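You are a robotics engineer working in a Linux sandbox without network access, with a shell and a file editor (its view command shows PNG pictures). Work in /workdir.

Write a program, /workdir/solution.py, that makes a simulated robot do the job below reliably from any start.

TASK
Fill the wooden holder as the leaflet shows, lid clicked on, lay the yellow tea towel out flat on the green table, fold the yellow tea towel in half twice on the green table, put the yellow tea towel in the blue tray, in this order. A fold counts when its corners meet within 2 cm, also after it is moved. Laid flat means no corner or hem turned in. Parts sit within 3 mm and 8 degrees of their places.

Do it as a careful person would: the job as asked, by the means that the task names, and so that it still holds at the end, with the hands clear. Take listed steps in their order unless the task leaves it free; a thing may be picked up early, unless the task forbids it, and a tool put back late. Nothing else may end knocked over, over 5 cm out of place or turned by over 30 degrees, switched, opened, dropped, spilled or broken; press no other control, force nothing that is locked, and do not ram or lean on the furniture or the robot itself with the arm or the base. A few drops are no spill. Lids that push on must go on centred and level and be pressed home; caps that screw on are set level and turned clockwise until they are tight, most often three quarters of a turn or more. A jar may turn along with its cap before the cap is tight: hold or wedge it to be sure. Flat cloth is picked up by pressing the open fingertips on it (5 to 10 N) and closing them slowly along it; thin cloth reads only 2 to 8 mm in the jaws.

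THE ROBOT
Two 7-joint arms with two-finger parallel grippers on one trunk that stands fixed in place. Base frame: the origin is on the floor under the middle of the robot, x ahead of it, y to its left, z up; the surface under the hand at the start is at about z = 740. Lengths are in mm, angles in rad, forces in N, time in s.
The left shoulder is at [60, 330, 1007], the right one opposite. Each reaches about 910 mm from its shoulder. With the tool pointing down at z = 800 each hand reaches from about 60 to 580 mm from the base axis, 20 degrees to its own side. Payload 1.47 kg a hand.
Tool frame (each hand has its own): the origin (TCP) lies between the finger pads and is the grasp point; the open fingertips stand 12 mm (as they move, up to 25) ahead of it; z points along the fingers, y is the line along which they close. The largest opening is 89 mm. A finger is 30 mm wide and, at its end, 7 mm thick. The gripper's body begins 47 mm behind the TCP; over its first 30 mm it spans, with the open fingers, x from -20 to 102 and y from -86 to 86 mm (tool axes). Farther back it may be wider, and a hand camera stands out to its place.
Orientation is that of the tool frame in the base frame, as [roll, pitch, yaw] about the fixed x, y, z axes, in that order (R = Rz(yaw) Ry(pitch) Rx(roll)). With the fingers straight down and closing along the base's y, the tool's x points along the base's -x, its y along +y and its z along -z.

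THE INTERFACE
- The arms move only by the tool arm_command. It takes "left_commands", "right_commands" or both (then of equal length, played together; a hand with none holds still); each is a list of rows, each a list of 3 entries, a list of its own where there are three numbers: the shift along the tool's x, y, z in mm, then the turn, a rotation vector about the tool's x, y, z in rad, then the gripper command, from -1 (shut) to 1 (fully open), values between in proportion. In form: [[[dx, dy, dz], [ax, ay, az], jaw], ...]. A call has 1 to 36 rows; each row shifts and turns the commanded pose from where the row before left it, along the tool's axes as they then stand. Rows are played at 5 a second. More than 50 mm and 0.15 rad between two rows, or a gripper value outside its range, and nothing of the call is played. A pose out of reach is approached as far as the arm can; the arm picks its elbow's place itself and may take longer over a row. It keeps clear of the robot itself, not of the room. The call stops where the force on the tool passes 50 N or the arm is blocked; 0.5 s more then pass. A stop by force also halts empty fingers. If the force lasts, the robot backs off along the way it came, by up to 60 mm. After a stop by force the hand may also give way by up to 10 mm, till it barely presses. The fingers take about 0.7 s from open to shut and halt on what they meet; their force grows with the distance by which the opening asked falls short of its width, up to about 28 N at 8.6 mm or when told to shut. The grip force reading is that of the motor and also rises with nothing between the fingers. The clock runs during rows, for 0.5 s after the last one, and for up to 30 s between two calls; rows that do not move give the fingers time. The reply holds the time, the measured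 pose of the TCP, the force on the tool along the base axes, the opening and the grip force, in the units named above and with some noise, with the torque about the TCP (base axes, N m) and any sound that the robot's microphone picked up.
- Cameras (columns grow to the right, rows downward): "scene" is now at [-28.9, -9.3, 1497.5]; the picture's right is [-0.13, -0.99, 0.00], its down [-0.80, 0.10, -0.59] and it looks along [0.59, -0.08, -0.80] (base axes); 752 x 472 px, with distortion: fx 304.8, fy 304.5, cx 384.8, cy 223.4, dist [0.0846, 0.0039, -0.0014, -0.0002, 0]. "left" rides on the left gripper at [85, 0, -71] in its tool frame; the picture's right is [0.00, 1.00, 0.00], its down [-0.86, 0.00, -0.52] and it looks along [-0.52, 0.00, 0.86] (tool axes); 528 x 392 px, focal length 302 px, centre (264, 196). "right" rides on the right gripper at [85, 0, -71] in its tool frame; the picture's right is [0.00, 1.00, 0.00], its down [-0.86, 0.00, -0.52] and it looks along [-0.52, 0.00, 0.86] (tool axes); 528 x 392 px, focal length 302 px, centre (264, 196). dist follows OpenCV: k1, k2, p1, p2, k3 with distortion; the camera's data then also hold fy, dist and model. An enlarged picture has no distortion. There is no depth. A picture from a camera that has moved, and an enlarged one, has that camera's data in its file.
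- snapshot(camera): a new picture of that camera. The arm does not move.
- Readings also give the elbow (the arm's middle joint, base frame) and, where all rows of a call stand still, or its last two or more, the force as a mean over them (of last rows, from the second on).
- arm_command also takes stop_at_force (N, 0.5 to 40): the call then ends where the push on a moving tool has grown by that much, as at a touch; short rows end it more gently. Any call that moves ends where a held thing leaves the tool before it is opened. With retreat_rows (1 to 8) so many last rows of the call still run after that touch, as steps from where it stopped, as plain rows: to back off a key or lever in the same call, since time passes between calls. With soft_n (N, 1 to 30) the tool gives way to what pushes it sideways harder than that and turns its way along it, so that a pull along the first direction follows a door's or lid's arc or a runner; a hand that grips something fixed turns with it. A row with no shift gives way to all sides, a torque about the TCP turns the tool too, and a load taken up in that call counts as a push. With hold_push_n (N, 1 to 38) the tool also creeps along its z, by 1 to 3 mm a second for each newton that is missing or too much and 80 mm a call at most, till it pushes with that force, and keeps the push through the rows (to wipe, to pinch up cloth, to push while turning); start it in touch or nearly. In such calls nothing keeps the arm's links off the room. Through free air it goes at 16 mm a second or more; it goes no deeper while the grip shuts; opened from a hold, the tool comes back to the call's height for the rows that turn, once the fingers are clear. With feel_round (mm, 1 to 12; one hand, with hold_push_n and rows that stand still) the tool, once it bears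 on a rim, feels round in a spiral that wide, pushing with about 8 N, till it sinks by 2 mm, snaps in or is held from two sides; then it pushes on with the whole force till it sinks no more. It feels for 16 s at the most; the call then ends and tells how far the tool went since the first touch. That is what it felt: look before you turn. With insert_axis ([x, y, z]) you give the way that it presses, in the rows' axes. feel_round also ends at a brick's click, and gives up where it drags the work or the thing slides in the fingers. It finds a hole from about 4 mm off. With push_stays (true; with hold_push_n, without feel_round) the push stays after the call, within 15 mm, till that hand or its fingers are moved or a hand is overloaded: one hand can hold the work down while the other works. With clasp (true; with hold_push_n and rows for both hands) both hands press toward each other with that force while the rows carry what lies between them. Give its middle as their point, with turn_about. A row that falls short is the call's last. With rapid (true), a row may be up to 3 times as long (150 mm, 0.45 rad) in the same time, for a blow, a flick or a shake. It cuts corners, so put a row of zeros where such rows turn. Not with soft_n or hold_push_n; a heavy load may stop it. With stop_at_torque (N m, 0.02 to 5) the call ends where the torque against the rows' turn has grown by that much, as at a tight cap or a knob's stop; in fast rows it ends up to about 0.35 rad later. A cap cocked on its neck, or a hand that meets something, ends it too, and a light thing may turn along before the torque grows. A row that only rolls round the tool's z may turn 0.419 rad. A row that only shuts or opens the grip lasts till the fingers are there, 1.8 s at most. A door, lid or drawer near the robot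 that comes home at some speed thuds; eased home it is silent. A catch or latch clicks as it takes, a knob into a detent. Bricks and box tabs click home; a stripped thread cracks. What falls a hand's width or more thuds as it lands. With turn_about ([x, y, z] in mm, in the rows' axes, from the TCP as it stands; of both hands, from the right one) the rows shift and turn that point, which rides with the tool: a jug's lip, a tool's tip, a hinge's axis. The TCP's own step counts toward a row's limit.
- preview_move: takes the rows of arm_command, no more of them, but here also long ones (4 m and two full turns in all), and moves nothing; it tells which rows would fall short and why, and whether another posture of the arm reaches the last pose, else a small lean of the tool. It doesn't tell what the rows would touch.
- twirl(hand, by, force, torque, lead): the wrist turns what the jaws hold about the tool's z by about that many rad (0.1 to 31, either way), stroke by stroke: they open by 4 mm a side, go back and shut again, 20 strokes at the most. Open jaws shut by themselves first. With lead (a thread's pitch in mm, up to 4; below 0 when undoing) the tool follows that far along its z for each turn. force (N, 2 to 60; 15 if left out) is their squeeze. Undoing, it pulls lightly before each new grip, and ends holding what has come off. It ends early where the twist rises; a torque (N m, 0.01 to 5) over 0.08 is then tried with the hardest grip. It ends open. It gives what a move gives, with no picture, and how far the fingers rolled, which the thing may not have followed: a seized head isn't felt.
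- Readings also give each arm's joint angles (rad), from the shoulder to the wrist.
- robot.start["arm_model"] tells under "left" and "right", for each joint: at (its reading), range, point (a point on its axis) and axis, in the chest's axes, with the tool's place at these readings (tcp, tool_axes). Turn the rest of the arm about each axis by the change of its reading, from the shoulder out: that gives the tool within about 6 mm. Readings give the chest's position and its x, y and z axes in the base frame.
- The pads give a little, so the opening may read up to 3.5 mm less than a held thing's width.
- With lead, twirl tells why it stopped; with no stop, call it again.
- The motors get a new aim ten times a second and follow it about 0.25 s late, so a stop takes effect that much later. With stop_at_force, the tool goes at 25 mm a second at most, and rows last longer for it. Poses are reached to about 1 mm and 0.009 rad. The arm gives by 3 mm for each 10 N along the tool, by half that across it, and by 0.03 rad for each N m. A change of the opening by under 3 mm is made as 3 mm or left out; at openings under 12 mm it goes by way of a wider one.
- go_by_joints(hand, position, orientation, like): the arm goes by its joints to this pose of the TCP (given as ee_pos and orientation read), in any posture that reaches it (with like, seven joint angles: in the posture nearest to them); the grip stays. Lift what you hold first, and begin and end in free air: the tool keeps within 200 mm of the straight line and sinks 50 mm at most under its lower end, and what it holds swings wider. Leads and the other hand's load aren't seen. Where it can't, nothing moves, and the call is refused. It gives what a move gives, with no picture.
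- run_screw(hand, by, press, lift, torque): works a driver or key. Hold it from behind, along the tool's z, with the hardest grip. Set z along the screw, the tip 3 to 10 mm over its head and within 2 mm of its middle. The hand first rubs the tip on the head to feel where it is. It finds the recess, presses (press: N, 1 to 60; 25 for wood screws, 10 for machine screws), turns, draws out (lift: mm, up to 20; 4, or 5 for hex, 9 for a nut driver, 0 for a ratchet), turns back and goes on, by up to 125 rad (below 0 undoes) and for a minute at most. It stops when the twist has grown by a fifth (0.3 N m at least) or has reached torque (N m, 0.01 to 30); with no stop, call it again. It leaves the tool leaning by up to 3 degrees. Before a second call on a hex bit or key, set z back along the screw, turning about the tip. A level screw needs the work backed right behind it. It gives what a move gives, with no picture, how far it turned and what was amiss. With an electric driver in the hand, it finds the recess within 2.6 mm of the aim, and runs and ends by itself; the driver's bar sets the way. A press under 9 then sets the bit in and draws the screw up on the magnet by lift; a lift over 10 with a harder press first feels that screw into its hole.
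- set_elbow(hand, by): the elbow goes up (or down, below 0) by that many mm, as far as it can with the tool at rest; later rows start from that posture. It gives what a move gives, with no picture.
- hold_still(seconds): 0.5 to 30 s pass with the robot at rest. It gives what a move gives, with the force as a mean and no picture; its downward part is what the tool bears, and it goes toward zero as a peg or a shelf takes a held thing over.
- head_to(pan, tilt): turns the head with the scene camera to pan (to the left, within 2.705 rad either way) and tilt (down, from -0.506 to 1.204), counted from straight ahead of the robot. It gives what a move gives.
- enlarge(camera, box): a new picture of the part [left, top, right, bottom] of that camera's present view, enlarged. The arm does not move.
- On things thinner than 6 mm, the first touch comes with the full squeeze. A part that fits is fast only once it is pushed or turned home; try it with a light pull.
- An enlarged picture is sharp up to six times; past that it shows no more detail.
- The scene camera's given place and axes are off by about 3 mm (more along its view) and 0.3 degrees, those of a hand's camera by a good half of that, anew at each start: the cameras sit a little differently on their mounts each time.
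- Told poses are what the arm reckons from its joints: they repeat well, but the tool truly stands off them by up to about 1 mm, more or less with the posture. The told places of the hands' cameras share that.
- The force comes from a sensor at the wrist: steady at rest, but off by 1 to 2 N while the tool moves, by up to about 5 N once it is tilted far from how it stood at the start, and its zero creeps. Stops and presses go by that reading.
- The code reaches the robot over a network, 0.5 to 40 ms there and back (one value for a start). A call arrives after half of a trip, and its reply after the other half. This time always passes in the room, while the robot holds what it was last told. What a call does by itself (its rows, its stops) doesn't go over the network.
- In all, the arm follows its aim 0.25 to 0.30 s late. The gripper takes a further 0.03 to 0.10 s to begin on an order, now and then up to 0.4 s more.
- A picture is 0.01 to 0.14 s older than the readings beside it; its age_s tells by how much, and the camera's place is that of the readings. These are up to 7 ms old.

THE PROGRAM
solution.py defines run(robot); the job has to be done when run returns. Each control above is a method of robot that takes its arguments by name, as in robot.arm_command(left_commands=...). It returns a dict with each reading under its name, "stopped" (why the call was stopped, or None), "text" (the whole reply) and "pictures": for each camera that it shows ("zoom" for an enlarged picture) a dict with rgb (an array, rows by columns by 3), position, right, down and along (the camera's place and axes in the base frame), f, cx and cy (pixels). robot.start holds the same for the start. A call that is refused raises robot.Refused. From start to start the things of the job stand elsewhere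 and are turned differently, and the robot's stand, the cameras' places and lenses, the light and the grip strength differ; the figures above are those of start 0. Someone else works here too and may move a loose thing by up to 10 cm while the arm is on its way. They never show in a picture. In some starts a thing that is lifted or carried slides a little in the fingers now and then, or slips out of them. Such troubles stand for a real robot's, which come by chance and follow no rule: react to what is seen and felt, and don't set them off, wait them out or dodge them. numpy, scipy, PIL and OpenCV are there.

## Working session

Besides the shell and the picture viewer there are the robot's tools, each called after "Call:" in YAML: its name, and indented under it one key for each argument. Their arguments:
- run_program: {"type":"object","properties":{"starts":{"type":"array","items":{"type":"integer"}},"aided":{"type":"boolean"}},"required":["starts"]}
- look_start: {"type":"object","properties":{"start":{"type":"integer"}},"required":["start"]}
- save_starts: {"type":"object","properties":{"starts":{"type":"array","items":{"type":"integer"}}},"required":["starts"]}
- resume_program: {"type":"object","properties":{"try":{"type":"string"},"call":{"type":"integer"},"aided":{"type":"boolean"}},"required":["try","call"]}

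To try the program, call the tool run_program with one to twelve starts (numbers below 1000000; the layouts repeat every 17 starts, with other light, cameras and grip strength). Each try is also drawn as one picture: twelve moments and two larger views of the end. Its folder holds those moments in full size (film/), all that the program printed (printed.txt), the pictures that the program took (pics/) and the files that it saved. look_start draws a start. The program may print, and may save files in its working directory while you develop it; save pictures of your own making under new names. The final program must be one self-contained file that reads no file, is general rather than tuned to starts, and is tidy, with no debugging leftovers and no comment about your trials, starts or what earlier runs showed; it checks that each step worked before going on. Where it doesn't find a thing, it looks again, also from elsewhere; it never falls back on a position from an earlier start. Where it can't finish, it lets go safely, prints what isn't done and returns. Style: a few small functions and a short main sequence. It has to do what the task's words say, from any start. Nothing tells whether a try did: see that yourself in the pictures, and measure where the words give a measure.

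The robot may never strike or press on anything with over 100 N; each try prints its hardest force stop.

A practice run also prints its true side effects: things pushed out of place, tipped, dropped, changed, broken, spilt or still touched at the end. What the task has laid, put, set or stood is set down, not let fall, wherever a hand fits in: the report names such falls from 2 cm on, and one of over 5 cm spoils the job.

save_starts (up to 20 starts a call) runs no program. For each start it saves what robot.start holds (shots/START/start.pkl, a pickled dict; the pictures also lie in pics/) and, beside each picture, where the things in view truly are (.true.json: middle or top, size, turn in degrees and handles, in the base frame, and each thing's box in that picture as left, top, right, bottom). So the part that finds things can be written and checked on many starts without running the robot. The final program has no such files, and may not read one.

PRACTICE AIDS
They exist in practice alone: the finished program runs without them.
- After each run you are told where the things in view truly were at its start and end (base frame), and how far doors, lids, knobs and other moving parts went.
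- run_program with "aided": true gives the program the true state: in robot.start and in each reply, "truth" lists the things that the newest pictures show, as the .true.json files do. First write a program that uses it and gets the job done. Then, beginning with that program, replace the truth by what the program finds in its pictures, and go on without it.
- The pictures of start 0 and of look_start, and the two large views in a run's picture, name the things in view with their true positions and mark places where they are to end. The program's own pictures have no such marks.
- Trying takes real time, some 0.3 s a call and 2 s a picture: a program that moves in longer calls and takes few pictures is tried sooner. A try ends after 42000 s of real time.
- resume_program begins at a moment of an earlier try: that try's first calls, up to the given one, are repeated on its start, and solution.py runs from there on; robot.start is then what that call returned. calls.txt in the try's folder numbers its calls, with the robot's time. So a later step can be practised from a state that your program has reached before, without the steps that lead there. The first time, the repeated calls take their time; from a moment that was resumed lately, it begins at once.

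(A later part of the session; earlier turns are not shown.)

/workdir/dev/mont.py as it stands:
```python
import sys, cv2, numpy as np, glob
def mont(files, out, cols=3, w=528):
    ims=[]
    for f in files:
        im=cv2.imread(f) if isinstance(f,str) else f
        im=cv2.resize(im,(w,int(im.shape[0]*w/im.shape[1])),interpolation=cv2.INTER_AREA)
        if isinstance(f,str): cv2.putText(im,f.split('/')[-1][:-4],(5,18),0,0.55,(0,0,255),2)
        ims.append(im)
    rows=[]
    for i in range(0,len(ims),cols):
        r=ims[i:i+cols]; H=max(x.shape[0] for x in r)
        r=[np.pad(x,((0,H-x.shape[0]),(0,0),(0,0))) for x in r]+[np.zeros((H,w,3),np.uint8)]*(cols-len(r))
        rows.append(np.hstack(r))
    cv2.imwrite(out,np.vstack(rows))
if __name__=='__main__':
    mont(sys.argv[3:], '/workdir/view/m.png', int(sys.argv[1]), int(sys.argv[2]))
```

```bash
cd /workdir; cat dev/cloth.py; cat dev/towel.py
```

```text
# ---------------------------------------------------------------- seeing the towel

TOWEL = (450.0, 300.0)


@dataclass
class Corner:
    xy: np.ndarray
    outward: float  # heading of its tip
    quality: float  # near 1 for a corner of the hems that lies flat and bare


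class Cloth:
    """What a picture shows of the towel, laid onto the table's level."""

    def __init__(self, view, low, high, cell=1.25):
        self.grid = grid = Map(low, high, cell)
        colour, (red, blue) = colours(view), tints(view)

        def layer(image):
            return grid.layer(view, image, TABLE + 1)

        yellow = ndimage.binary_opening(layer(colour["yellow"]) > 0.5, iterations=round(2.5 / cell))
        self.ground = layer(colour["green"] | colour["blue"]) > 0.5
        near_yellow = ndimage.distance_transform_edt(~yellow) * grid.cell < 13
        cloth = (layer((red > -0.14) & (red < 0.5)) > 0.5) & near_yellow
        self.mask = ndimage.binary_fill_holes(largest_patch(ndimage.binary_opening(cloth, iterations=2)))
        self.area = self.mask.sum() * grid.cell ** 2
        self.green, self.blue = layer(colour["green"]) > 0.5, layer(colour["blue"]) > 0.5
        self.light = np.log(layer(view.rgb[..., 0]) + 6)
        along_x, along_y = np.gradient(ndimage.gaussian_filter(layer(blue), 1))
        self.weave = (along_x + 1j * along_y) ** 4 / (along_x ** 2 + along_y ** 2 + 1e-9)
        self.corners = self.find_corners() if self.area > 1000 and cell < 2 else []

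    def outline(self):
        """Points around the towel, a millimetre apart."""
        cells = max(cv2.findContours(np.uint8(self.mask), cv2.RETR_EXTERNAL, cv2.CHAIN_APPROX_NONE)[0], key=len)
        points = ndimage.gaussian_filter1d(self.grid.xy[cells[:, 0, 1], cells[:, 0, 0]], 1.5, axis=0, mode="wrap")
        run = np.r_[0, np.linalg.norm(np.diff(points, axis=0), axis=1).cumsum()]
        return np.column_stack([np.interp(np.arange(run[-1]), run, column) for column in points.T])

    def find_corners(self):
        """The pointed places of the outline, the most corner-like first."""
        points = self.outline()
        back, ahead = np.roll(points, 25, axis=0) - points, np.roll(points, -25, axis=0) - points
        depth = np.linalg.norm(back + ahead, axis=1) * self.grid.value(self.mask, points + (back + ahead) / 3)
        tips = np.flatnonzero((depth > 14) & (depth == ndimage.maximum_filter1d(depth, 41, mode="wrap")))
        return sorted((self.judge(np.roll(points, -tip, axis=0)) for tip in tips), key=lambda corner: -corner.quality)

    def judge(self, points):
        """Rates the first of the outline's points: straight hems at a right angle, square to the check, no creases."""
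        hems = points[6:42], points[:-42:-1][5:]
        ways = [unit(hem[18:].mean(0) - hem[:18].mean(0)) for hem in hems]
        normals = np.array([turned(way, np.pi / 2) for way in ways])
        crooked = max(np.std(hem @ normal) for hem, normal in zip(hems, normals))
        skew, outward = np.arcsin(ways[0] @ ways[1]), angle_of(-ways[0] - ways[1])
        xy = np.linalg.lstsq(normals, [hem.mean(0) @ normal for hem, normal in zip(hems, normals)], rcond=None)[0]
        if np.linalg.norm(xy - points[0]) > 8:
            xy = points[0]
        inside = self.grid.filled(xy + np.array([[5, 5], [48, 5], [38, 38], [5, 48]]) @ ways) & self.mask
        if inside.sum() < 100:
            return Corner(points[0], outward, 0.0)
        square = -(self.weave[inside].sum() * np.exp(-4j * outward)).real / abs(self.weave[inside]).sum()
        bare = self.grid.value(self.ground, xy + np.vstack([np.outer(np.arange(0, 40, 4), a) - 6 * b
                                                            for a, b in (ways, ways[::-1])])).mean()
        faults = [crooked / 1.0, skew / 0.35, (1 - square) / 0.5, self.light[inside].std() / 0.12, (1 - bare) / 0.3]
        corner = Corner(xy, outward, 1 / (1 + np.sum(np.square(faults))))
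        corner.faults = np.array(faults)
        return corner

    def frame(self):
        """The corners of the smallest rectangle around the towel."""
        return cv2.boxPoints(cv2.minAreaRect(np.float32(self.grid.xy[self.mask]))).astype(float)

    def oblong(self):
        """The outline's four outermost points in the order near left, near right, far right, far left."""
        frame, points = self.frame(), self.outline()
        ways = [unit(unit(frame[k] - frame[k - 1]) + unit(frame[k] - frame[k - 3])) for k in range(4)]
        ways.sort(key=lambda way: (angle_of(way) - np.pi / 2) % (2 * np.pi))
        return [Corner(points[np.argmax(points @ way)], angle_of(way), 0.2) for way in ways]

    def sides(self):
        """Lengths of the near, right, far and left side."""
        points = np.array([corner.xy for corner in self.oblong()])
        return np.linalg.norm(points - np.roll(points, -1, axis=0), axis=1)

    def is_flat(self):
        """Whether the towel lies spread lengthwise, with no corner or hem turned in."""
        short = self.sides() - [TOWEL[1], TOWEL[0]] * 2
        return short.min() > -12 and short.max() < 20 and self.area > 0.96 * TOWEL[0] * TOWEL[1]


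# ---------------------------------------------------------------- handling the towel

RNG = np.random.default_rng()
TRY = dict(gap=44.0, inset=32.0, force=7)


class Lost(Exception):
    """The towel is not in the fingers, or not where it was seen."""


def pinch_pose(hand, xy, outward, z=TABLE):
    """The effort and the hand's pose with the fingertips down at xy, closing across the heading if they can."""
    ahead, choices = bearing(hand, xy), []
    for flip, skew in product((0, np.pi), np.arange(-3, 4) * np.pi / 12):
        twist = wrap(outward + flip + skew - ahead)
        later = twist + wrap(SIDE[hand] * np.pi / 2 - outward) + ahead + SIDE[hand] * 0.5
        way = heading(ahead + twist) * np.sign(np.cos(twist))
        for pitch in np.arange(0, 0.6, 0.05):
            place = at_height(xy + 12 * np.sin(pitch) * way, z + 15 * np.sin(pitch))
            p = tips_at(pose(xy, 0, ahead + twist, pitch * way), place, TRY["gap"])
            if abs(twist) < 2.5 and in_reach(hand, raised(p, 50)):
                stoop = pitch * (4 if np.cos(twist) > 0 else 8)
                choices.append((stoop + abs(skew) + 0.3 * max(abs(twist), abs(later)), p))
                break
    return min(choices, key=lambda choice: choice[0], default=(np.inf, None))


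def inside(corner):
    return corner.xy - TRY["inset"] * heading(corner.outward)


def crowding(hand, xy, other):
    """How far a hand leans toward its shoulder to make room for the other arm, which reaches past it."""
    return 0.6 * np.clip(2 - SIDE[hand] * (xy[1] - other[1]) / 100, 0, 1) * np.clip((other[0] - xy[0]) / 100, 0, 1)


class Towel:
    """Spreads, folds and carries the towel."""

    def __init__(self, rig, table, holder):
        self.rig, self.table, self.front = rig, table, table[0][0]
        self.holder_end = placed(holder, prism(box(*HOLDER[:2]), 0, 0))[:, 1].min()
        self.grid = Map(table[0] - 40, table[1] + 40, 4)
        self.free = np.ones(self.grid.shape, bool)
        self.twist = {}  # for each hand that holds cloth: its heading less that of the corner's tip

    def observe(self, tag="observe"):
        """The towel as the head sees it with the hands out of the way."""
        rig, (low, high) = self.rig, self.table
        for hand in SIDE:
            rig.park(hand)
        whole = rig.view("scene")
        cloth = Cloth(whole, low - [0, 40], high + [0, 40], 2.5)
        if cloth.area < 5000:
            raise Trouble("the towel is nowhere to be seen")
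        frame = cloth.frame()
        bare = ndimage.distance_transform_edt(cloth.grid.value(cloth.mask, self.grid.xy) < 0.5) > 3
        self.free[bare] = self.grid.layer(whole, colours(whole)["green"], TABLE)[bare] > 0.5
        self.free &= ((self.grid.xy > low) & (self.grid.xy < high)).all(-1)
        close = rig.close_view("scene", whole, at_height(frame.mean(0) + 1.15 * (frame - frame.mean(0)), TABLE))
        cloth = self.cloth_in(close, frame.min(0) - 40, frame.max(0) + 40)
        towel_note(tag, close, cloth)
        return cloth

    def cloth_in(self, view, low, high):
        return Cloth(view, np.maximum(low, [self.front - 4, -np.inf]), high)

    # -- holding

    def holding(self, hand, xy, z, outward, lean=0.0):
        """The pose at which the held corner is at this place, with its tip turned that way."""
        now, ahead = self.rig.pose(hand)[3], bearing(hand, xy)
        turn = now + wrap(outward + self.twist[hand] - now)
        p = upright(hand, xy, TABLE + z + 25, ahead + np.clip(turn - ahead, -2.5, 2.5), lean)
        return tips_at(p, at_height(xy, TABLE + z), 0)

    def tips(self, hand):
        return placed(self.rig.pose(hand), [0, 0, -finger_reach(0)]) - [0, 0, TABLE]

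    def holds(self, hand):
        return self.rig.width(hand) > 0.8

    def carry(self, goals, step=25, **options):
        """Moves hands that hold cloth, and checks that they still do."""
        stopped = self.rig.move(goals, step=step, **options)
        if not all(map(self.holds, self.twist)):
            note("LOST", [self.rig.width(hand) for hand in self.twist], self.rig.state["stopped"])
            raise Lost
        if stopped and "stop_at_force" not in options:
            note("stopped", self.rig.state["stopped"][:100])

    def edge(self):
        """How the two hands stand: the middle's x, y and height, the heading from right to left, the spacing."""
        left, right = self.tips("left"), self.tips("right")
        line = np.pi / 2 + wrap(angle_of(left - right) - np.pi / 2)
        return np.array([*(left + right) / 2, line, np.linalg.norm(left - right)])

    def sweep(self, edges, splay, step=25, lean=0.0, **options):
        """Takes the two hands through a list of edges; splay turns the corners' tips from along the edge to ahead."""
        stops, goals = [self.edge()], {hand: [] for hand in SIDE}
        for edge in np.array(edges, float):
            count = 1 + int(np.linalg.norm((edge - stops[-1]) * [1, 1, 1, 300, 0]) / 75)
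            stops += list(np.linspace(stops[-1], edge, count + 1)[1:])
        for (x, y, z, line, spacing), (hand, side) in product(stops[1:], SIDE.items()):
            own, other = [x, y] + side * spacing / 2 * np.outer([1, -1], heading(line))
            outward = line - np.pi / 2 + side * (np.pi / 2 - splay)
            goals[hand].append(self.holding(hand, own, z, outward, max(lean, crowding(hand, own, other))))
        self.carry(goals, step, **options)

    def pinch_at(self, hand, p):
        """Presses the open fingertips on the cloth and closes them along it; tells whether they hold it."""
        rig = self.rig
        rig.move({hand: raised(p, 40)}, gap=TRY["gap"], step=25, rest=1)
        rig.move({hand: raised(p, -8)}, step=5, stop_at_force=4)
        z0, t0 = rig.pose(hand)[2], TAP.t
        rig.play({hand: [(rig.pose(hand), gap) for gap in [*np.linspace(TRY["gap"], 0, 7), 0]]}, hold_push_n=TRY["force"])
        w, z1, t1 = rig.width(hand), rig.pose(hand)[2], TAP.t
        rig.move({hand: raised(rig.pose(hand), 16)}, step=8)
        note("PINCHED", hand, *TRY.values(), "ok" if self.holds(hand) else "EMPTY", z0 - p[2], z1 - p[2], t1 - t0, w, rig.width(hand), p[3:])
        return self.holds(hand)

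    def pinch_corner(self, hand, corner):
        """Finds the corner again with the hand's camera and pinches it up."""
        rig = self.rig
        for _ in range(3):
            p = pinch_pose(hand, inside(corner), corner.outward)[1]
            if p is None:
                break
            rig.move({hand: upright(hand, p, TABLE + 150, p[3])}, gap=FULL_GAP, rest=1)
            view = rig.view(hand)
            near = self.cloth_in(view, corner.xy - 110, corner.xy + 110)
            misses = [(np.linalg.norm(c.xy - corner.xy) + 25 * abs(wrap(c.outward - corner.outward)) - 20 * c.quality, c)
                      for c in near.corners]
            miss, seen = min(misses, key=lambda pair: pair[0], default=(np.inf, None))
            note("pinch", hand, corner.xy, corner.quality, miss, *((seen.xy - corner.xy, seen.quality) if seen else ()))
            keep("hover", view, xy=corner.xy, truth=TAP.truth.get("yellow tea towel"))
            if miss > (25 if corner.quality >= 0.2 else 50):
                break
            corner = Corner(seen.xy, corner.outward if corner.quality == 0.2 else seen.outward, corner.quality)
            p = pinch_pose(hand, inside(corner), corner.outward)[1]
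            if p is not None and self.pinch_at(hand, p):
                self.twist[hand] = rig.pose(hand)[3] - corner.outward
                return corner
            rig.move({hand: raised(rig.pose(hand), 60)}, gap=TRY["gap"])
        note("NOT THERE")
        raise Lost

    def pinch(self, corners):
        """Pinches up a corner with each hand, the nearer one first."""
        for hand in sorted(corners, key=lambda hand: corners[hand].xy[0]):
            corner = self.pinch_corner(hand, corners[hand])
            lean = crowding(hand, corner.xy, corners[OTHER[hand]].xy)
            if lean > 0:
                self.carry({hand: self.holding(hand, inside(corner), 22, corner.outward, lean)})

    def release(self):
        """Opens the fingers that hold cloth and lifts them off it."""
        rig, hands = self.rig, list(self.twist)
        self.twist = {}
        if hands:
            note("   release at", [self.tips(hand) for hand in hands])
            rig.move({hand: rig.pose(hand) for hand in hands}, gap=TRY["gap"] + 6, rest=2)
            rig.move({hand: raised(rig.pose(hand), 60) for hand in hands}, step=30)

    def put_down(self):
        """After a mishap, brings whatever is still held down onto the free middle of the table."""
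        for hand in list(self.twist):
            if not self.holds(hand):
                del self.twist[hand]
                self.rig.park(hand)
        for hand in self.twist:
            here, (middle, _) = self.tips(hand), self.place_for_flat()
            if here[2] > 45 or here[0] < self.front:
                stops = [(here[:2], max(here[2], 300)), ((self.front + 40, middle[1]), 560), (middle + [110, 0], 30)]
                self.rig.move({hand: [self.holding(hand, xy, z, SIDE[hand] * 1.2) for xy, z in stops]}, step=25)
        self.release()

    # -- spreading

    def place_for_flat(self):
        """Middle and heading of the best place for the spread towel, with its length running away from the robot."""
        room = (ndimage.distance_transform_edt(self.free) - ndimage.distance_transform_edt(~self.free)) * self.grid.cell
        middles = Map((self.front + TOWEL[0] / 2, -300), (self.front + TOWEL[0] / 2 + 90, 250), 5).xy.reshape(-1, 2)
        best = []
        for turn in np.radians(np.arange(-20, 21, 4)):
            outline = turned(np.vstack([box(*TOWEL), along_sides(box(*TOWEL), 20)[0]]), turn)
            clear = self.grid.value(room, middles[:, None] + outline).min(1)
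            score = np.minimum(clear, 25) + 0.15 * np.minimum(clear, 50) - 0.2 * middles[:, 0] - 20 * abs(turn)
            score -= 0.03 * abs(middles[:, 1])
            best.append((score.max(), middles[score.argmax()], turn, clear[score.argmax()]))
        note("place", *max(best, key=lambda choice: choice[0])[1:])
        return max(best, key=lambda choice: choice[0])[1:3]

    def effort(self, hand, corner):
        spot = inside(corner)
        return pinch_pose(hand, spot, corner.outward)[0] if spot[0] > self.front + 16 else np.inf

    def choose_pair(self, cloth, chance):
        """Two pointed places for the two hands: true corners if possible, and best the ends of a short hem."""
        efforts = {(hand, k): self.effort(hand, c) for hand in SIDE for k, c in enumerate(cloth.corners)}
        choices = []
        for (i, a), (j, b) in permutations(enumerate(cloth.corners), 2):
            line, apart = angle_of(a.xy - b.xy), np.linalg.norm(inside(a) - inside(b))
            good, poor = sorted((a, b), key=lambda corner: -corner.quality)
            on_hem = abs(abs(wrap(good.outward - angle_of(good.xy - poor.xy))) - np.pi / 4) < 0.25
            worth = np.tanh(3 * a.quality) + np.tanh(3 * b.quality) + 0.002 * min(apart, 260) + 0.5 * (apart > 440)
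            worth += 1.5 * (good.quality > 0.3 and on_hem and abs(np.linalg.norm(a.xy - b.xy) - TOWEL[1]) < 22)
            worth += 0.3 * np.sin(line) - 0.15 * (efforts["left", i] + efforts["right", j]) + chance * RNG.random()
            if apart > 150 and np.sin(line) > -0.25 and worth > -np.inf:
                choices.append((worth, {"left": a, "right": b}))
        if not choices:
            raise Trouble("the towel is out of reach")
        return max(choices, key=lambda choice: choice[0])[1]

    def lay_pair(self, corners):
        """Lifts the towel by two corners, pulls it taut and lays it out."""
        middle, turn = self.place_for_flat()
        self.pinch(corners)
        x, y, _, line, spacing = self.edge()
        spacing, across = max(spacing - 10, 170), min(middle[1], self.holder_end - 260)
        self.sweep([[x, y, 200, line, spacing], [self.front + 70, across, 470, np.pi / 2, spacing]], 0, 30, rest=2)
        self.sweep([[self.front + 70, across, 470, np.pi / 2, 540]], 0, 5, stop_at_force=2.5)
        spacing = self.edge()[4] - 6
        towel_peek(self.rig, "stretched", spacing)
        if spacing < TOWEL[1] + 30:
            start = middle - (middle[0] - self.front + 70) / np.cos(turn) * heading(turn)
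            end = middle + (TOWEL[0] / 2 - 0.7 * TRY["inset"]) * heading(turn)
            line = turn + np.pi / 2
            self.sweep([[*start, 480, line, spacing], [*start, 230, line, spacing]], np.pi / 4, 30, rest=2)
            self.sweep([[*(end - 60 * heading(turn)), 45, line, spacing], [*end, 16, line, spacing]], np.pi / 4, 20)
        else:
            depth = TOWEL[0] * TOWEL[1] / (spacing + 40) + 20
            y = min(middle[1], self.holder_end - (190 if spacing > TOWEL[0] else spacing / 2 + 50))
            self.sweep([[self.front + depth + 60, y, depth + 20, np.pi / 2, spacing]], 0, 30, rest=3)
            self.sweep([[self.front + depth + 10, y, depth - 60, np.pi / 2, spacing],
                        [self.front + 60, y, 32, np.pi / 2, spacing - 15]], -0.6, 20)
        towel_peek(self.rig, "laid", spacing)
        self.release()

    def spread(self):
        """Works on the towel till it lies flat; gives what is seen of it then."""
        for attempt in range(8):
            cloth = self.observe()
            if cloth.is_flat():
                return cloth
            TRY.update(zip(("gap", "inset"), [(30, 26), (40, 30), (44, 36), (60, 38)][RNG.integers(4)]), force=int(RNG.choice([6, 9])))
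            try:
                self.lay_pair(self.choose_pair(cloth, 0.1 * attempt))
            except Lost:
                self.put_down()
        raise Trouble("the towel does not lie flat")

    # -- folding

    def fold_onto(self, left, right, way, height):
        """Brings the held corners over the top and down onto these two; way is +1 if that is ahead of the edge."""
        line, inset = np.pi / 2 + wrap(angle_of(left - right) - np.pi / 2), 0.7 * TRY["inset"]
        ahead, spacing = way * heading(line - np.pi / 2), self.edge()[4]
        end = (left + right) / 2 - inset * ahead
        self.sweep([[*(end - height * ahead), 0.85 * height, line, spacing]], 0, 20)
        self.sweep([[*(end - 30 * ahead), 40, line, spacing], [*end, 18, line, spacing]], way * np.pi / 4, 15, rest=1)
        towel_peek(self.rig, "over", left, right)
        self.release()

    def fold_lengthwise(self, cloth):
        """Draws the near half toward the robot, and folds it onto the far half."""
        near_left, near_right, far_right, far_left = cloth.oblong()
        self.pinch({"left": near_left, "right": near_right})
        x, y, _, line, spacing = self.edge()
        ahead, half = heading(line - np.pi / 2), TOWEL[0] / 2 - 0.7 * TRY["inset"]
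        crease = np.array([x, y]) + half * ahead
        draw = (crease[0] - self.front - 45) / ahead[0]
        crease -= draw * ahead
        spacing = TOWEL[1] - 1.41 * TRY["inset"] + 4
        self.sweep([[x - 10, y, 50, line, spacing], [*(crease - 0.97 * half * ahead), 50, line, spacing]], -np.pi / 4, 20)
        towel_peek(self.rig, "drawn", draw)
        self.sweep([[*crease, 0.85 * half, line, spacing]], -np.pi / 4, 20, lean=0.55, rest=2)
        targets = []
        for hand, corner in (("left", far_left), ("right", far_right)):
            xy, view = corner.xy - draw * ahead, self.rig.view(hand)
            near = [c for c in self.cloth_in(view, xy - 100, xy + 100).corners if np.linalg.norm(c.xy - xy) < 60]
            note("target", xy, [(c.xy - xy, round(c.quality, 2)) for c in near], *towel_state())
            keep("target", view, xy=xy, truth=TAP.truth.get("yellow tea towel"))
            targets.append(near[0].xy if near else xy)
        self.fold_onto(*targets, 1, half)

    def fold_crosswise(self, cloth):
        """Folds the left half of the doubled towel onto its right half."""
        near_left, near_right, far_right, far_left = cloth.oblong()
        near_hand = min(SIDE, key=lambda hand: self.effort(hand, near_left) + self.effort(OTHER[hand], far_left))
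        self.pinch({near_hand: near_left, OTHER[near_hand]: far_left})
        ends = {near_hand: near_right.xy, OTHER[near_hand]: far_right.xy}
        self.fold_onto(ends["left"], ends["right"], -SIDE[near_hand], TOWEL[1] / 2 - 0.7 * TRY["inset"])

    # -- putting it away

    def find_tray(self):
        """The tray's middle and the heading of its length."""
        view, grid = self.rig.view("scene"), Map(self.table[0] - 60, self.table[1] + 60, 2.5)
        blue = largest_patch(ndimage.binary_opening(grid.layer(view, colours(view)["blue"], TABLE + 22) > 0.5))
        if blue.sum() * grid.cell ** 2 < 20000:
            raise Trouble("the tray is nowhere to be seen")
        frame = cv2.boxPoints(cv2.minAreaRect(np.float32(grid.xy[blue]))).astype(float)
        return frame.mean(0), angle_of(max(frame[1] - frame[0], frame[2] - frame[1], key=np.linalg.norm))

    def put_away(self, cloth):
        """Pinches up the folded towel in its middle and sets it down in the tray."""
        rig, hand, corners = self.rig, "right", cloth.oblong()
        middle, length = np.mean([c.xy for c in corners], axis=0), angle_of(corners[3].xy - corners[0].xy)
        tray, turn = self.find_tray()
        note("tray", tray, turn, TAP.truth.get("tray"))
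        p = pinch_pose(hand, middle, length)[1]
        rig.move({hand: upright(hand, p, TABLE + 150, p[3])})
        if not self.pinch_at(hand, p):
            raise Lost
        self.twist[hand] = rig.pose(hand)[3] - length
        turn = length + wrap(turn - length, np.pi)
        self.carry({hand: [self.holding(hand, middle, 170, length), self.holding(hand, tray, 170, turn)]}, 20, rest=3)
        towel_peek(rig, "over the tray")
        self.carry({hand: self.holding(hand, tray, 35, turn)}, 12)
        self.carry({hand: self.holding(hand, tray, 0, turn)}, 4, stop_at_force=3)
        self.release()
```

```bash
cd /workdir; cat dev/holder.py; cat dev/dbg.py dev/e5.py dev/m15.py dev/m18.py
```

```text
# ---------------------------------------------------------------- filling the holder

HAND = "left"
CLEAR = TABLE + 78  # a carried part's underside passes over everything at this height
PECKS = np.vstack([[0, 0], circle(1, 6), circle(1.9, 12), circle(2.8, 16)]) - [0.9, 0]  # in the hand's axes


def finger_blinds(rig):
    """Solids that hold the two fingers."""
    hand, gap = rig.pose(HAND), rig.width(HAND)
    finger = prism(box(37, 22), -finger_reach(gap) - 2, 40)
    return [placed(hand, finger + [0, side * (gap / 2 + 9), 0]) for side in (-1, 1)]


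def grasp_pose(part, at, turn, pitch):
    """The hand's pose when it holds the part whose underside is at `at`."""
    tips = placed(at, [0, 0, part.tips + 15 * np.sin(pitch) * (part.tips < 10)])
    return tips_at(pose(at, 0, turn, pitch * heading(turn)), tips, part.width)


def room_around(view, part, at, table):
    """A map of how far the table is free around a part."""
    grid = Map(at[:2] - 90, at[:2] + 90, 1.5)
    taken = grid.layer(view, ~colours(view)["green"], TABLE + 15) > 0.5
    taken &= ((grid.xy > table[0] + 15) & (grid.xy < table[1] - 15)).all(-1)
    for solid in solids_of(part):
        own = view.on_plane(view.pixels(placed(at, solid)), TABLE + 15)
        taken &= ~ndimage.binary_dilation(grid.filled(own), iterations=3)
    taken[0, 0] = True
    return grid, ndimage.distance_transform_edt(~taken) * grid.cell


class Filling:
    """Puts the parts into the holder, with the left hand."""

    def __init__(self, rig, table):
        self.rig, self.table = rig, table
        self.filled, self.spots, self.holder = [], {}, None
        self.levels = []  # the table's height as the hand's camera has seen it

    def levelled(self, p):
        return pose(p, np.median(self.levels), p[3])

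    def overviews(self):
        """Views of the parts' side of the table: the head's first, then the hand's from several places."""
        rig, (low, high) = self.rig, self.table
        rig.park(HAND)
        area = np.array([[low[0], high[1]], [low[0], high[1] - 700], [low[0] + 480, high[1] - 350]])
        yield rig.close_view("scene", rig.view("scene"), at_height(area, TABLE))
        for ahead, across in [(120, 170), (330, 170), (330, 430), (120, 430), (120, 700)]:
            yield rig.look(HAND, (min(low[0] + ahead, 650), high[1] - across), 260)

    def seat(self, part):
        return pose(placed(self.holder, part.seat), self.holder[2] + part.seat[2], self.holder[3])

    def seated_solids(self):
        return [placed(self.seat(part), solid * [1.1, 1.1, 1]) for part in self.filled for solid in solids_of(part)]

    def is_loose(self, xy):
        inside = (abs(turned(xy - self.holder[:2], -self.holder[3])) < np.array(HOLDER[:2]) / 2).all()
        return not inside and (xy > self.table[0] - 25).all() and (xy < self.table[1] + 25).all()

    def survey(self, view):
        """Notes where the view shows the parts that are still to go in."""
        grid = Map(self.table[0] + [-25, 350], self.table[1] + [-100, 25], 1.25)
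        for part in RINGS + [STAMPS[0], POT, LID]:
            if part.kind == "stamp" or part not in self.filled:
                self.spots[self.key(part)] = [xy for xy in spot_parts(view, grid, part) if self.is_loose(xy)][:6]

    @staticmethod
    def key(part):
        return part.kind if part.kind == "stamp" else part.name

    def find_holder(self):
        """Fixes the holder's pose with the hand's camera, starting where it was seen last."""
        rig, views, guess = self.rig, self.overviews(), self.holder
        while True:
            if guess is not None:
                rig.rise(HAND, TABLE + 160)
                rig.move({HAND: upright(HAND, guess, TABLE + 210)}, step=30, rest=1)
                view = rig.view(HAND)
                found = spot_holder(view, Map(guess[:2] - 260, guess[:2] + 260, 4), self.filled)
                note("holder", guess, found)
                if found is not None:
                    break
            view = next(views, None)
            if view is None:
                raise Trouble("the holder is nowhere to be seen")
            guess = spot_holder(view, Map(*self.table, 4), self.filled)
            if guess is not None and self.holder is None:
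                self.holder = guess
                self.survey(view)
        if self.levels:
            found[3] = self.holder[3] + wrap(found[3] - self.holder[3], np.pi)
        elif np.linalg.norm(self.holder[:2] - found[:2]) < 15:
            rig.scene_error = self.holder[:3] - at_height(found[:2], TABLE)
        self.levels.append(found[2])
        self.holder = self.levelled(found)
        return view

    def inspect(self, xy, parts):
        """Looks at a place from above; gives (part, pose, view) if one of the parts stands there or near."""
        for _ in range(2):
            view = self.rig.look(HAND, xy, 130)
            near = [spot for spot in spot_parts(view, Map(xy - 140, xy + 140, 1.25), parts[0]) if self.is_loose(spot)]
            if not near:
                note("nothing at", xy, parts[0].name)
                return None
            last, xy = xy, min(near, key=lambda spot: np.linalg.norm(spot - xy))
            if np.linalg.norm(xy - last) < 30:
                break
        close = self.rig.close_view(HAND, view, prism(box(75, 75) + xy, TABLE, TABLE + 50))
        p, share, part = max(((*fit_loose(close, part, xy), part) for part in parts), key=lambda fit: fit[1])
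        note("inspect", part.name, p[:4], share)
        if share < (0.75 if part.kind == "stamp" else 0.55):
            return None
        self.levels.append(p[2])
        return part, self.levelled(p), view

    def find(self, parts):
        views = self.overviews()
        while True:
            spots = self.spots.get(self.key(parts[0]), [])
            while spots:
                if found := self.inspect(spots.pop(0), parts):
                    return found
            view = next(views, None)
            if view is None:
                raise Trouble(f"the {parts[0].name} is nowhere to be seen")
            self.survey(view)

    def choose_grasp(self, part, at, view):
        """The hand's pose on the part: with room for the fingers, and in reach here and over the seat."""
        grid, room = room_around(view, part, at, self.table)
        fingers = np.array([[x, side * (part.width / 2 + y)] for x in range(-16, 17, 4) for y in (5, 12, 19)
                            for side in (-1, 1)])
        choices = []
        for twist in np.arange(-2.0, 2.01, 0.1):
            turn = bearing(HAND, at) + twist
            for pitch in np.arange(0, 0.4, 0.04):
                grasp = grasp_pose(part, raised(at, TABLE - np.median(self.levels)), turn, pitch)
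                over = carried(grasp, at, self.goal(part, at, grasp))
                if in_reach(HAND, raised(grasp, 70)) and in_reach(HAND, raised(over, 70)):
                    free = min(grid.value(room, turned(fingers, turn) + at[:2]).min(), 10)
                    choices.append((abs(twist) + abs(over[3] - bearing(HAND, over)) + 12 * pitch - free, grasp))
                    break
        if not choices:
            raise Trouble(f"the {part.name} is out of reach")
        return min(choices, key=lambda choice: choice[0])[1]

    def goal(self, part, held, hand):
        """The pose on its seat that the held part gets to with the wrist least turned."""
        seat = self.seat(part)
        turn = held[3] + bearing(HAND, seat) - hand[3]
        if part.sides:
            turn += wrap(seat[3] - turn, 2 * np.pi / part.sides)
        elif part.kind != "ring":  # the fingers pass between the stamps' stems
            turn += wrap(seat[3] - bearing(HAND, seat), np.pi / 2)
        return pose(seat, seat[2], turn)

    def holds(self, part):
        return abs(self.rig.width(HAND) - part.width + 1.5) < 4

    def grip(self, part):
        """Shuts the fingers on the part; tells whether they hold it."""
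        rig, here = self.rig, self.rig.pose(HAND)
        rig.move({HAND: here}, gap=part.width + 4, rest=1)
        rig.move({HAND: here}, gap=part.width - 10, rest=2)
        if self.holds(part):
            return True
        note("EMPTY", rig.width(HAND))
        self.let_go(part)
        return False

    def let_go(self, part):
        self.rig.move({HAND: self.rig.pose(HAND)}, gap=part.width + 10, rest=2)

    def pick(self, part, at, view):
        """Grips the part; gives its pose between the fingers, or None."""
        rig, grasp = self.rig, self.choose_grasp(part, at, view)
        above = raised(grasp, part.height - part.tips + 12)
        rig.move({HAND: [raised(grasp, 70), above]}, gap=part.width + 18, step=30, rest=2)
        view = rig.view(HAND)
        seen, share = fit_pose(view, part_edges(view, part), at, [3, 3, 0, 0.1 * bool(part.sides), 0, 0],
                               finger_blinds(rig))
        note("pregrasp", (seen - at)[:4], share, grasp[3:])
        if share < 0.15 or np.linalg.norm(seen[:2] - at[:2]) > 5:
            keep("pregrasp", view, at=at, part=part.name, blinds=finger_blinds(rig))
            return None
        grasp[:2] += seen[:2] - at[:2]
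        if rig.move({HAND: grasp}, step=5, stop_at_force=6) or not self.grip(part):
            note("BUMP")
            return None
        across = heading(grasp[3] + np.pi / 2)
        seen[:2] -= (seen[:2] - rig.pose(HAND)[:2]) @ across * across
        return seen

    def carry(self, held, to, **options):
        """Moves the held part to a pose; gives the pose that it has then."""
        hand = self.rig.pose(HAND)
        self.rig.move({HAND: carried(hand, held, to)}, **options)
        return carried(held, hand, self.rig.pose(HAND))

    def compare(self, part, held):
        """Fits the held part and the holder in one picture; gives the part's pose and whether the holder is there."""
        rig = self.rig
        view, blinds = rig.view(HAND), finger_blinds(rig)
        close = rig.close_view(HAND, view, placed(held, prism(circle(max(part.width, 36) / 2 + 6), 0, part.height)))
        edges, spin = part_edges(close, part), 0.1 * bool(part.sides)
        seen, share = fit_pose(close, edges, held, [2, 2, 0, spin, 0.03, 0.03], blinds)
        slid, better = fit_pose(close, edges, held, [4, 4, 4, 3 * spin, 0.1, 0.1], blinds, (8, 5, 3, 1.5, 0.8))
        note("   free fit", np.r_[(slid - held)[:3] @ frame(rig.pose(HAND)), np.degrees((slid - held)[3:])], better)
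        if better > share + 0.2:
            seen, share = slid, better
        blinds += [placed(seen, solid * [1.15, 1.15, 1]) for solid in solids_of(part)] + self.seated_solids()
        holder, agree = fit_pose(view, holder_edges(view, self.filled), self.levelled(self.holder),
                                 [5, 5, 0, 0.1, 0, 0], blinds, (9, 5, 3, 1.5, 0.8))
        note("compare part", np.r_[(seen - held)[:3] @ frame(rig.pose(HAND)), np.degrees((seen - held)[3:])], round(share, 2),
             "holder", np.r_[(holder - self.holder)[:3], np.degrees((holder - self.holder)[3])], round(agree, 2))
        keep("compare", view, close=vars(close), held=held, seen=seen, holder=holder, guess=self.holder, blinds=blinds,
             part=part.name, hand=rig.pose(HAND), width=rig.width(HAND), filled=[p.name for p in self.filled])
        if agree > 0.45:
            self.holder = holder
        return seen if share > 0.3 else held, agree > 0.45

    def align(self, part, held):
        """Brings the held part over its seat; gives its pose, or None if it has left the fingers."""
        rig = self.rig
        held = self.carry(held, raised(held, CLEAR - held[2]), step=20)
        for _ in range(6):
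            if self.holds(part):
                goal = self.goal(part, held, rig.pose(HAND))
                held = self.carry(held, raised(goal, CLEAR - goal[2]), step=20, rest=2)
            if not self.holds(part):
                return None
            held, there = self.compare(part, held)
            if not there:
                hand = rig.pose(HAND)
                self.find_holder()
                held = carried(held, hand, rig.pose(HAND))
            elif np.linalg.norm((held - self.goal(part, held, rig.pose(HAND)))[[0, 1, 3]] * [1, 1, 60]) < 6:
                return held
        raise Trouble("the holder does not keep its place")

    def insert(self, part, held):
        """Lowers the part into its seat and lets go of it there; tells whether that worked."""
        for pecks in (PECKS[:7], PECKS[:19], PECKS):
            held = self.align(part, held)
            if held is None:
                return False
            goal = self.goal(part, held, self.rig.pose(HAND))
            held = self.carry(held, raised(goal, held[2] - goal[2]))
            held = self.carry(held, raised(goal, part.depth + 4), step=12, rest=1)
            for offset in turned(pecks, self.rig.pose(HAND)[3]):
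                aim = goal + np.r_[offset, 0, 0, 0, 0]
                held = self.carry(held, raised(aim, part.depth + 3), rest=1)
                held = self.carry(held, raised(aim, -3), step=1.5, stop_at_force=4)
                note("down", offset, (held - goal)[:3], self.rig.force(HAND), self.rig.width(HAND), (self.rig.state["stopped"] or "")[:60])
                if not self.holds(part):
                    return False
                if held[2] - goal[2] < 3:
                    self.let_go(part)
                    return True
                held = self.carry(held, raised(held, goal[2] + part.depth + 3 - held[2]))
        raise Trouble(f"the {part.name} does not go into its seat")

    def is_seated(self, part, view):
        """Whether a view from above the holder shows the part in its seat."""
        seat = self.seat(part)
        close = self.rig.close_view(HAND, view, placed(seat, prism(circle(40), 0, part.height)))
        p, share = fit_pose(close, part_edges(close, part), seat, [3, 3, 3, 0.1 * bool(part.sides), 0.1, 0.1])
        note("seated?", part.name, p - seat, share)
        return share > 0.4 and np.linalg.norm((p - seat)[:3]) < 3.5 and np.linalg.norm((p - seat)[3:]) < 0.13

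    def recover(self, part, home):
        """Sees where a part has fallen, and stands it on its old place if it leans; tells whether it is seated."""
        rig, xy = self.rig, self.rig.pose(HAND)[:2]
        note("SLIPPED", rig.width(HAND), xy, rig.state["stopped"])
        if np.linalg.norm(xy - self.seat(part)[:2]) < 60 and self.is_seated(part, self.find_holder()):
            return True
        for reach in (130, 30):
            view = rig.look(HAND, xy, 60 + reach + 60 * (reach < 50))
            at, share = fit_fallen(view, part, xy, reach, [(done, self.seat(done)) for done in self.filled])
            note("fallen", at, share, [t for n, t in TAP.truth.items() if part.name.split()[0] in n])
            keep("fallen", view, at=at, part=part.name, xy=xy, holder=self.holder, filled=[p.name for p in self.filled])
            xy = at[:2]
        tilt = np.linalg.norm(at[4:])
        if share > 0.4 and (tilt > 0.12 or not self.is_loose(xy)):
            turn = bearing(HAND, xy) + (wrap(angle_of(at[4:]) - bearing(HAND, xy), np.pi) if tilt > 0.12 else 0)
            grasp = grasp_pose(part, at, turn, np.clip(at[4:] @ heading(turn), -0.35, 0.8))
            rig.move({HAND: raised(grasp, 70)}, gap=part.width + 18, rest=1)
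            rig.move({HAND: grasp}, step=5, stop_at_force=6)
            if self.grip(part):
                held = self.carry(at, raised(at, max(CLEAR + 10 - at[2], 40)), step=20)
                level = pose(home, CLEAR, at[3])
                held = self.carry(self.carry(held, level, step=20), raised(level, TABLE + 25 - CLEAR), step=20)
                self.carry(held, raised(level, TABLE - 5 - CLEAR), step=3, stop_at_force=4)
                self.let_go(part)
                xy = home[:2]
        self.spots[self.key(part)].insert(0, xy)
        return False

    def click_lid(self):
        """Presses the lid home with the shut fingers."""
        rig = self.rig
        top = raised(self.seat(LID), LID.height)
        for _ in range(3):
            rig.rise(HAND, top[2] + 60)
            above = tips_at(upright(HAND, top, top[2] + 45), top[:3] + [0, 0, 12], 0)
            rig.move({HAND: above}, gap=0, rest=2)
            rig.sounds.clear()
            rig.move({HAND: raised(above, -20)}, step=1.5, stop_at_force=5)
            note("touch", (rig.pose(HAND) - above)[:3])
            for _ in range(14):
                force = rig.force(HAND)
                if rig.sounds or np.linalg.norm(force) > 41:
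                    break
                rig.move({HAND: rig.pose(HAND) + np.r_[0.15 * force[:2], -2.5, 0, 0, 0]}, step=1)
                note("pressed", (rig.pose(HAND) - above)[:3], rig.force(HAND), rig.sounds, rig.state["stopped"])
            rig.rise(HAND)
            if any("snap" in sound or "click" in sound for sound in rig.sounds):
                return
        raise Trouble("the lid did not click")

    def place(self, parts):
        """Puts one of these parts into the holder."""
        for _ in range(8):
            part, at, view = self.find(parts)
            held = self.pick(part, at, view)
            if held is None:
                self.spots[self.key(part)].insert(0, at[:2])
            elif self.insert(part, held) or self.recover(part, at):
                self.filled.append(part)
                return
        raise Trouble(f"the {part.name} is not in the holder")

    def fill(self):
        self.find_holder()
        for parts in [[ring] for ring in RINGS] + [STAMPS] * 4 + [[POT], [LID]]:
            self.place([part for part in parts if part not in self.filled])
        self.click_lid()
        view = self.find_holder()
        keep("filled", view, holder=self.holder)
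        for part in STAMPS + [RINGS[-1], LID]:
            self.is_seated(part, view)

# ---- development helpers
import pickle, time, os
np.set_printoptions(precision=2, suppress=True, linewidth=200)
TAP = None; LOG = []
class Tap:
    """Wraps the robot: keeps the truth."""
    def __init__(s, robot):
        global TAP
        TAP = s
        s._r = robot; s.start = robot.start; s.Refused = robot.Refused; s.truth = {}; s.n = 0; s.last = None; s.t0 = time.time(); s.t = 0
        s._note(robot.start)
    def _note(s, r):
        for t in r.get('truth') or []: s.truth[t['name']] = t
        s.last = r; s.t = r.get('time', s.t)
        return r
    def __getattr__(s, name):
        def f(**kw):
            r = getattr(s._r, name)(**kw); s.n += 1
            if 'sound' in r.get('text', '') or 'heard' in r.get('text', ''): note('SOUND', [l for l in r['text'].split('\n') if 'sound' in l or 'heard' in l])
            return s._note(r)
        return f
def note(*a):
    with open('notes.txt', 'a') as f:
        print(f'[{TAP.n} {TAP.t:.0f}s]', *[round(float(x), 2) if isinstance(x, (float, np.floating)) else x for x in a], file=f)
def keep(tag, v, **kw):
    with open('log.pkl', 'ab') as f:
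        pickle.dump(dict(tag=tag, n=TAP.n, **(vars(v) if v is not None else {}), **kw), f)
def show(g, tag, h):
    r = g.state
    note(f"{tag} {h[0]} {np.round(g.pose(h)[:3],1).tolist()} {np.round(g.pose(h)[3:],2).tolist()} F={r[h+'_contact_force']} w={r[h+'_grip_width']} {'STOP '+r['stopped'][:70] if r['stopped'] else ''}")
def towel_state():
    t = TAP.truth.get('yellow tea towel')
    if not t: return ()
    C = np.array(t['own_corners'])
    return (C.astype(int).tolist(), 'open', t['lies_open'], 'top', t['top_z'], 'sides', np.linalg.norm(C - np.roll(C, -1, 0), axis=1).round())
def towel_note(tag, view, cloth):
    note(tag.upper(), 'area', round(cloth.area / 1000), cloth.sides().round(), [round(float(c.quality), 2) for c in cloth.corners[:5]], *towel_state())
    keep(tag, view, truth=TAP.truth.get('yellow tea towel'), low=cloth.grid.low, high=cloth.grid.xy[-1, -1])
def towel_peek(rig, tag, *a):
    v = rig.view('scene')
    note('  ' + tag, *a, *towel_state())
    keep('peek ' + tag, v, truth=TAP.truth.get('yellow tea towel'))
def run(robot):
    robot = Tap(robot); rig = Rig(robot)
    rig.park('right'); rig.park('left')
    table = find_table(rig.view('scene'))
    f = Filling(rig, table)
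    try:
        f.fill()
    except Trouble as e:
        note('TROUBLE', e); print(e); return
    note('PART1 DONE real', time.time()-robot.t0, 'scene error', rig.scene_error, 'holder', f.holder)
    rig.park('left')
    table = find_table(rig.view('scene'))
    t = Towel(rig, table, f.holder)
    try:
        c = t.spread(); note('FLAT'); print('flat')
        TRY.update(gap=40, inset=30, force=8)
        t.fold_lengthwise(c); c = t.observe('fold1')
        t.fold_crosswise(c); c = t.observe('fold2')
        TRY.update(gap=60)
        t.put_away(c); t.observe('tray')
    except (Trouble, Lost) as e:
        note('TROUBLE', e); print(e)
    note('real', time.time()-robot.t0)
from m13 import *
# usage: m15.py run [first] [last] : sheet of observations
ims=[]
for a in sys.argv[2:]:
    run,*rng=a.split(':'); lo,hi=(int(rng[0]),int(rng[1])) if rng else (0,9999)
    for d in loadlog(run):
        if 'low' in d and lo<=d['n']<=hi:
            v=mkview(d); c=Cloth(v,d['low']-[30,0],d['high']); T=np.array(d['truth']['own_corners']) if d.get('truth') else None
            ims.append(draw_cloth(v,c,T,text=f"{run[9:]}:{d['n']}"))
sheet(ims,int(sys.argv[1]),k=0.62)
import sys,re,glob,collections
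pre=sys.argv[1]; stat=collections.defaultdict(list)
for run in sorted(glob.glob(f'/workdir/runs/{pre}_*')):
    out=[]; q=0; on=False
    for l in open(run+'/notes.txt'):
        m=re.match(r'\[(\d+) (\d+)s\] +(\S+) ?(.*)',l)
        if not m: continue
        n,t,k,r=m.groups(); w=r.split()
        if k in('OBSERVE','FOLD1','FOLD2','TRAY'): out.append(f'\n  {n} {k[0]}{k[-1]} a{w[1]}')
        elif k=='pinch': q=float(re.search(r'\] ([\d.]+) ',r).group(1))
        elif k=='PINCHED':
            out.append(f'{w[0][0]}{q:.1f}{"+" if w[4]=="ok" else "-"}')
            if q>.3: stat[tuple(w[1:4])].append(w[4]=='ok')
        elif k=='stretched': out.append('S%d'%float(w[0]))
        elif k in('LOST','NOT','stopped','TROUBLE'): out.append(k+n)
    print(run[-7:],' '.join(out).replace('\n  ','| '))
for k in sorted(stat): print(k,sum(stat[k]),'/',len(stat[k]))
```

```bash
cd /workdir; cat dev/fit.py; cat dev/off.py; for s in 6 9; do echo == $s; grep -n -A200 -m1 "observe" runs/010_start$s/notes.txt | cut -c1-260 | head -70; done
```

```text
# ---------------------------------------------------------------- fitting shapes to pictures

def circle(radius, count=40):
    return radius * heading(np.arange(count) * 2 * np.pi / count).T


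def box(length, width):
    return np.array([[1, 1], [-1, 1], [-1, -1], [1, -1]]) * [length / 2, width / 2]


def prism(outline, low, high):
    return np.vstack([at_height(outline, low), at_height(outline, high)])


def along_sides(corners, spacing):
    """Points along a closed polygon, and the direction of the side at each."""
    points, ways = [], []
    for a, b in zip(corners, np.roll(corners, -1, axis=0)):
        count = max(1, int(np.linalg.norm(b - a) / spacing))
        points += [a + (b - a) * (k + 0.5) / count for k in range(count)]
        ways += [unit(b - a)] * count
    return np.array(points), np.array(ways)


def covered(view, points, solids, margin):
    """Which points lie, in the picture, within margin pixels of one of the convex solids."""
    hulls = [cv2.convexHull(view.pixels(solid).astype(np.float32)) for solid in solids]
    return np.array([any(cv2.pointPolygonTest(hull, (float(u), float(v)), True) > -margin for hull in hulls)
                     for u, v in view.pixels(points)], bool)


def silhouette(view, p, solids):
    """Points and directions along the outline of convex solids at pose p, in their own frame."""
    points, ways = [], []
    for k, solid in enumerate(solids):
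        order = cv2.convexHull(view.pixels(placed(p, solid)).astype(np.float32), clockwise=True, returnPoints=False)
        on, way = along_sides(solid[order[:, 0]], 1.5)
        free = ~covered(view, placed(p, on), [placed(p, other) for other in solids[:k] + solids[k + 1:]], 3)
        points.append(on[free])
        ways.append(way[free])
    return np.vstack(points), np.vstack(ways)


def sample(image, pixels):
    """The image at the pixels; NaN outside of it."""
    pixels = np.asarray(pixels, np.float32)
    flat = pixels.reshape(-1, pixels.shape[-2], 2)
    values = cv2.remap(np.float32(image), flat[..., 0], flat[..., 1], cv2.INTER_LINEAR, borderValue=(np.nan,) * 4)
    return values.reshape(pixels.shape[:-1] + image.shape[2:])


def find_edges(view, image, points, ways, reach):
    """Near each point, the pixel where the image drops most from the left of the way to its right."""
    pixels = view.pixels(points)
    tangent = view.pixels(points + ways * 0.1) - pixels
    normal = tangent[:, ::-1] * [-1, 1] / (np.linalg.norm(tangent, axis=1, keepdims=True) + 1e-9)
    span = reach * view.focal[0] / np.linalg.norm(points.mean(0) - view.eye) + 1.5
    offsets = np.arange(-span - 1, span + 1.01, 0.25)
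    profile = sample(image, pixels[:, None] + offsets[:, None] * normal[:, None])
    drop = np.nan_to_num(profile[:, :-8] - profile[:, 8:])
    best = (drop * (1 - 0.4 * (offsets[4:-4] / span) ** 2)).argmax(1)
    around = np.clip(best[:, None] + np.arange(-6, 7), 0, drop.shape[1] - 1)
    peak = np.take_along_axis(drop, around, 1)
    weight = np.maximum(peak - 0.6 * peak[:, 6:7], 0) + 1e-9
    shift = (weight * offsets[4:-4][around]).sum(1) / weight.sum(1)
    return pixels + shift[:, None] * normal, normal, peak[:, 6], np.isfinite(profile).all(1)


def fit_pose(view, edges, guess, leeway, blinds=(), reaches=(5, 3, 1.5, 0.8)):
    """Shifts a model till its edges lie on the picture's; gives its pose and the share of edges that agree.

    edges(p) lists (image, points, directions); leeway is how far each of the six numbers may be off.
    """
    p, free = guess.copy(), np.array(leeway) > 0
    scale = view.focal[0] / np.linalg.norm(guess[:3] - view.eye)
    for reach in reaches:
        found = []
        for image, points, ways in edges(p):
            pixels, normals, strength, inside = find_edges(view, image, placed(p, points), ways @ frame(p).T, reach)
            seen = inside & ~covered(view, placed(p, points), blinds, 0)
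            found.append(np.column_stack([points, pixels, normals, strength])[seen])
        found = np.vstack(found)
        clear = found[found[:, 7] > 4]
        if len(clear) < 12:
            return guess, 0.0

        def misses(values):
            p[free] = values
            return ((view.pixels(placed(p, clear[:, :3])) - clear[:, 3:5]) * clear[:, 5:7]).sum(1) / scale

        def cost(values):
            soft = misses(values) / (0.2 * reach)
            soft = np.sign(soft) * np.sqrt(np.log1p(soft ** 2))
            return np.concatenate([soft, (values - guess[free]) / np.array(leeway)[free]])

        off = misses(least_squares(cost, p[free], x_scale=np.array(leeway)[free], max_nfev=15).x)
    return p, (abs(off) < 0.2 + 0.4 / scale).sum() / len(found)


def channel(view, weights):
    return cv2.GaussianBlur(view.rgb.astype(np.float32) @ np.float32(weights), (0, 0), 0.8)
import pickle, sys, glob, os, time
sys.path.insert(0,'/workdir/dev')
from mont import mont
for _f in ('base','fit','parts','holder','cloth','towel'):
    if os.path.exists(f'/workdir/dev/{_f}.py'): exec(compile(open(f'/workdir/dev/{_f}.py').read(),_f+'.py','exec'))
def mkview(d):
    v=View.__new__(View)
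    for k in ('rgb','eye','axes','focal','centre','k1'): setattr(v,k,d[k])
    return v
def load(run):
    return pickle.load(open(f'/workdir/runs/{run}/log.pkl','rb'))
def picview(path):
    import json
    d=json.load(open(path[:-4]+'.json')); d['rgb']=cv2.imread(path)[...,::-1].copy()
    return View(d)
def bgr(im): return np.ascontiguousarray(im[...,::-1])
def rectify(v,c,half,z,res,yaw=0):
    hx,hy=(half,half) if np.isscalar(half) else half
    xs=np.arange(-hx,hx,res)+res/2; ys=np.arange(-hy,hy,res)+res/2
    G=np.stack(np.meshgrid(xs,-ys),-1)
    P=at_height(turned(G,yaw)+np.array(c[:2]),z)
    px=v.pixels(P).astype(np.float32)
    return cv2.remap(v.rgb,px[...,0],px[...,1],cv2.INTER_CUBIC)
def dots(im,px,col=(0,255,255),k=1):
    for u,v in np.reshape(px,(-1,2)):
        if abs(u)<5000 and abs(v)<5000: cv2.circle(im,(int(round(((u+.5)*k-.5)*16)),int(round(((v+.5)*k-.5)*16))),12,col,-1,cv2.LINE_AA,4)
    return im
np.set_printoptions(precision=2,suppress=True,linewidth=170)
def loadlog(run):
    out=[]
    with open(f'/workdir/runs/{run}/log.pkl','rb') as f:
        while True:
            try: out.append(pickle.load(f))
            except EOFError: return out
def note(*a): print(*[round(float(x), 2) if isinstance(x, (float, np.floating)) else x for x in a])
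def keep(*a,**k): pass
== 6
== 9
```

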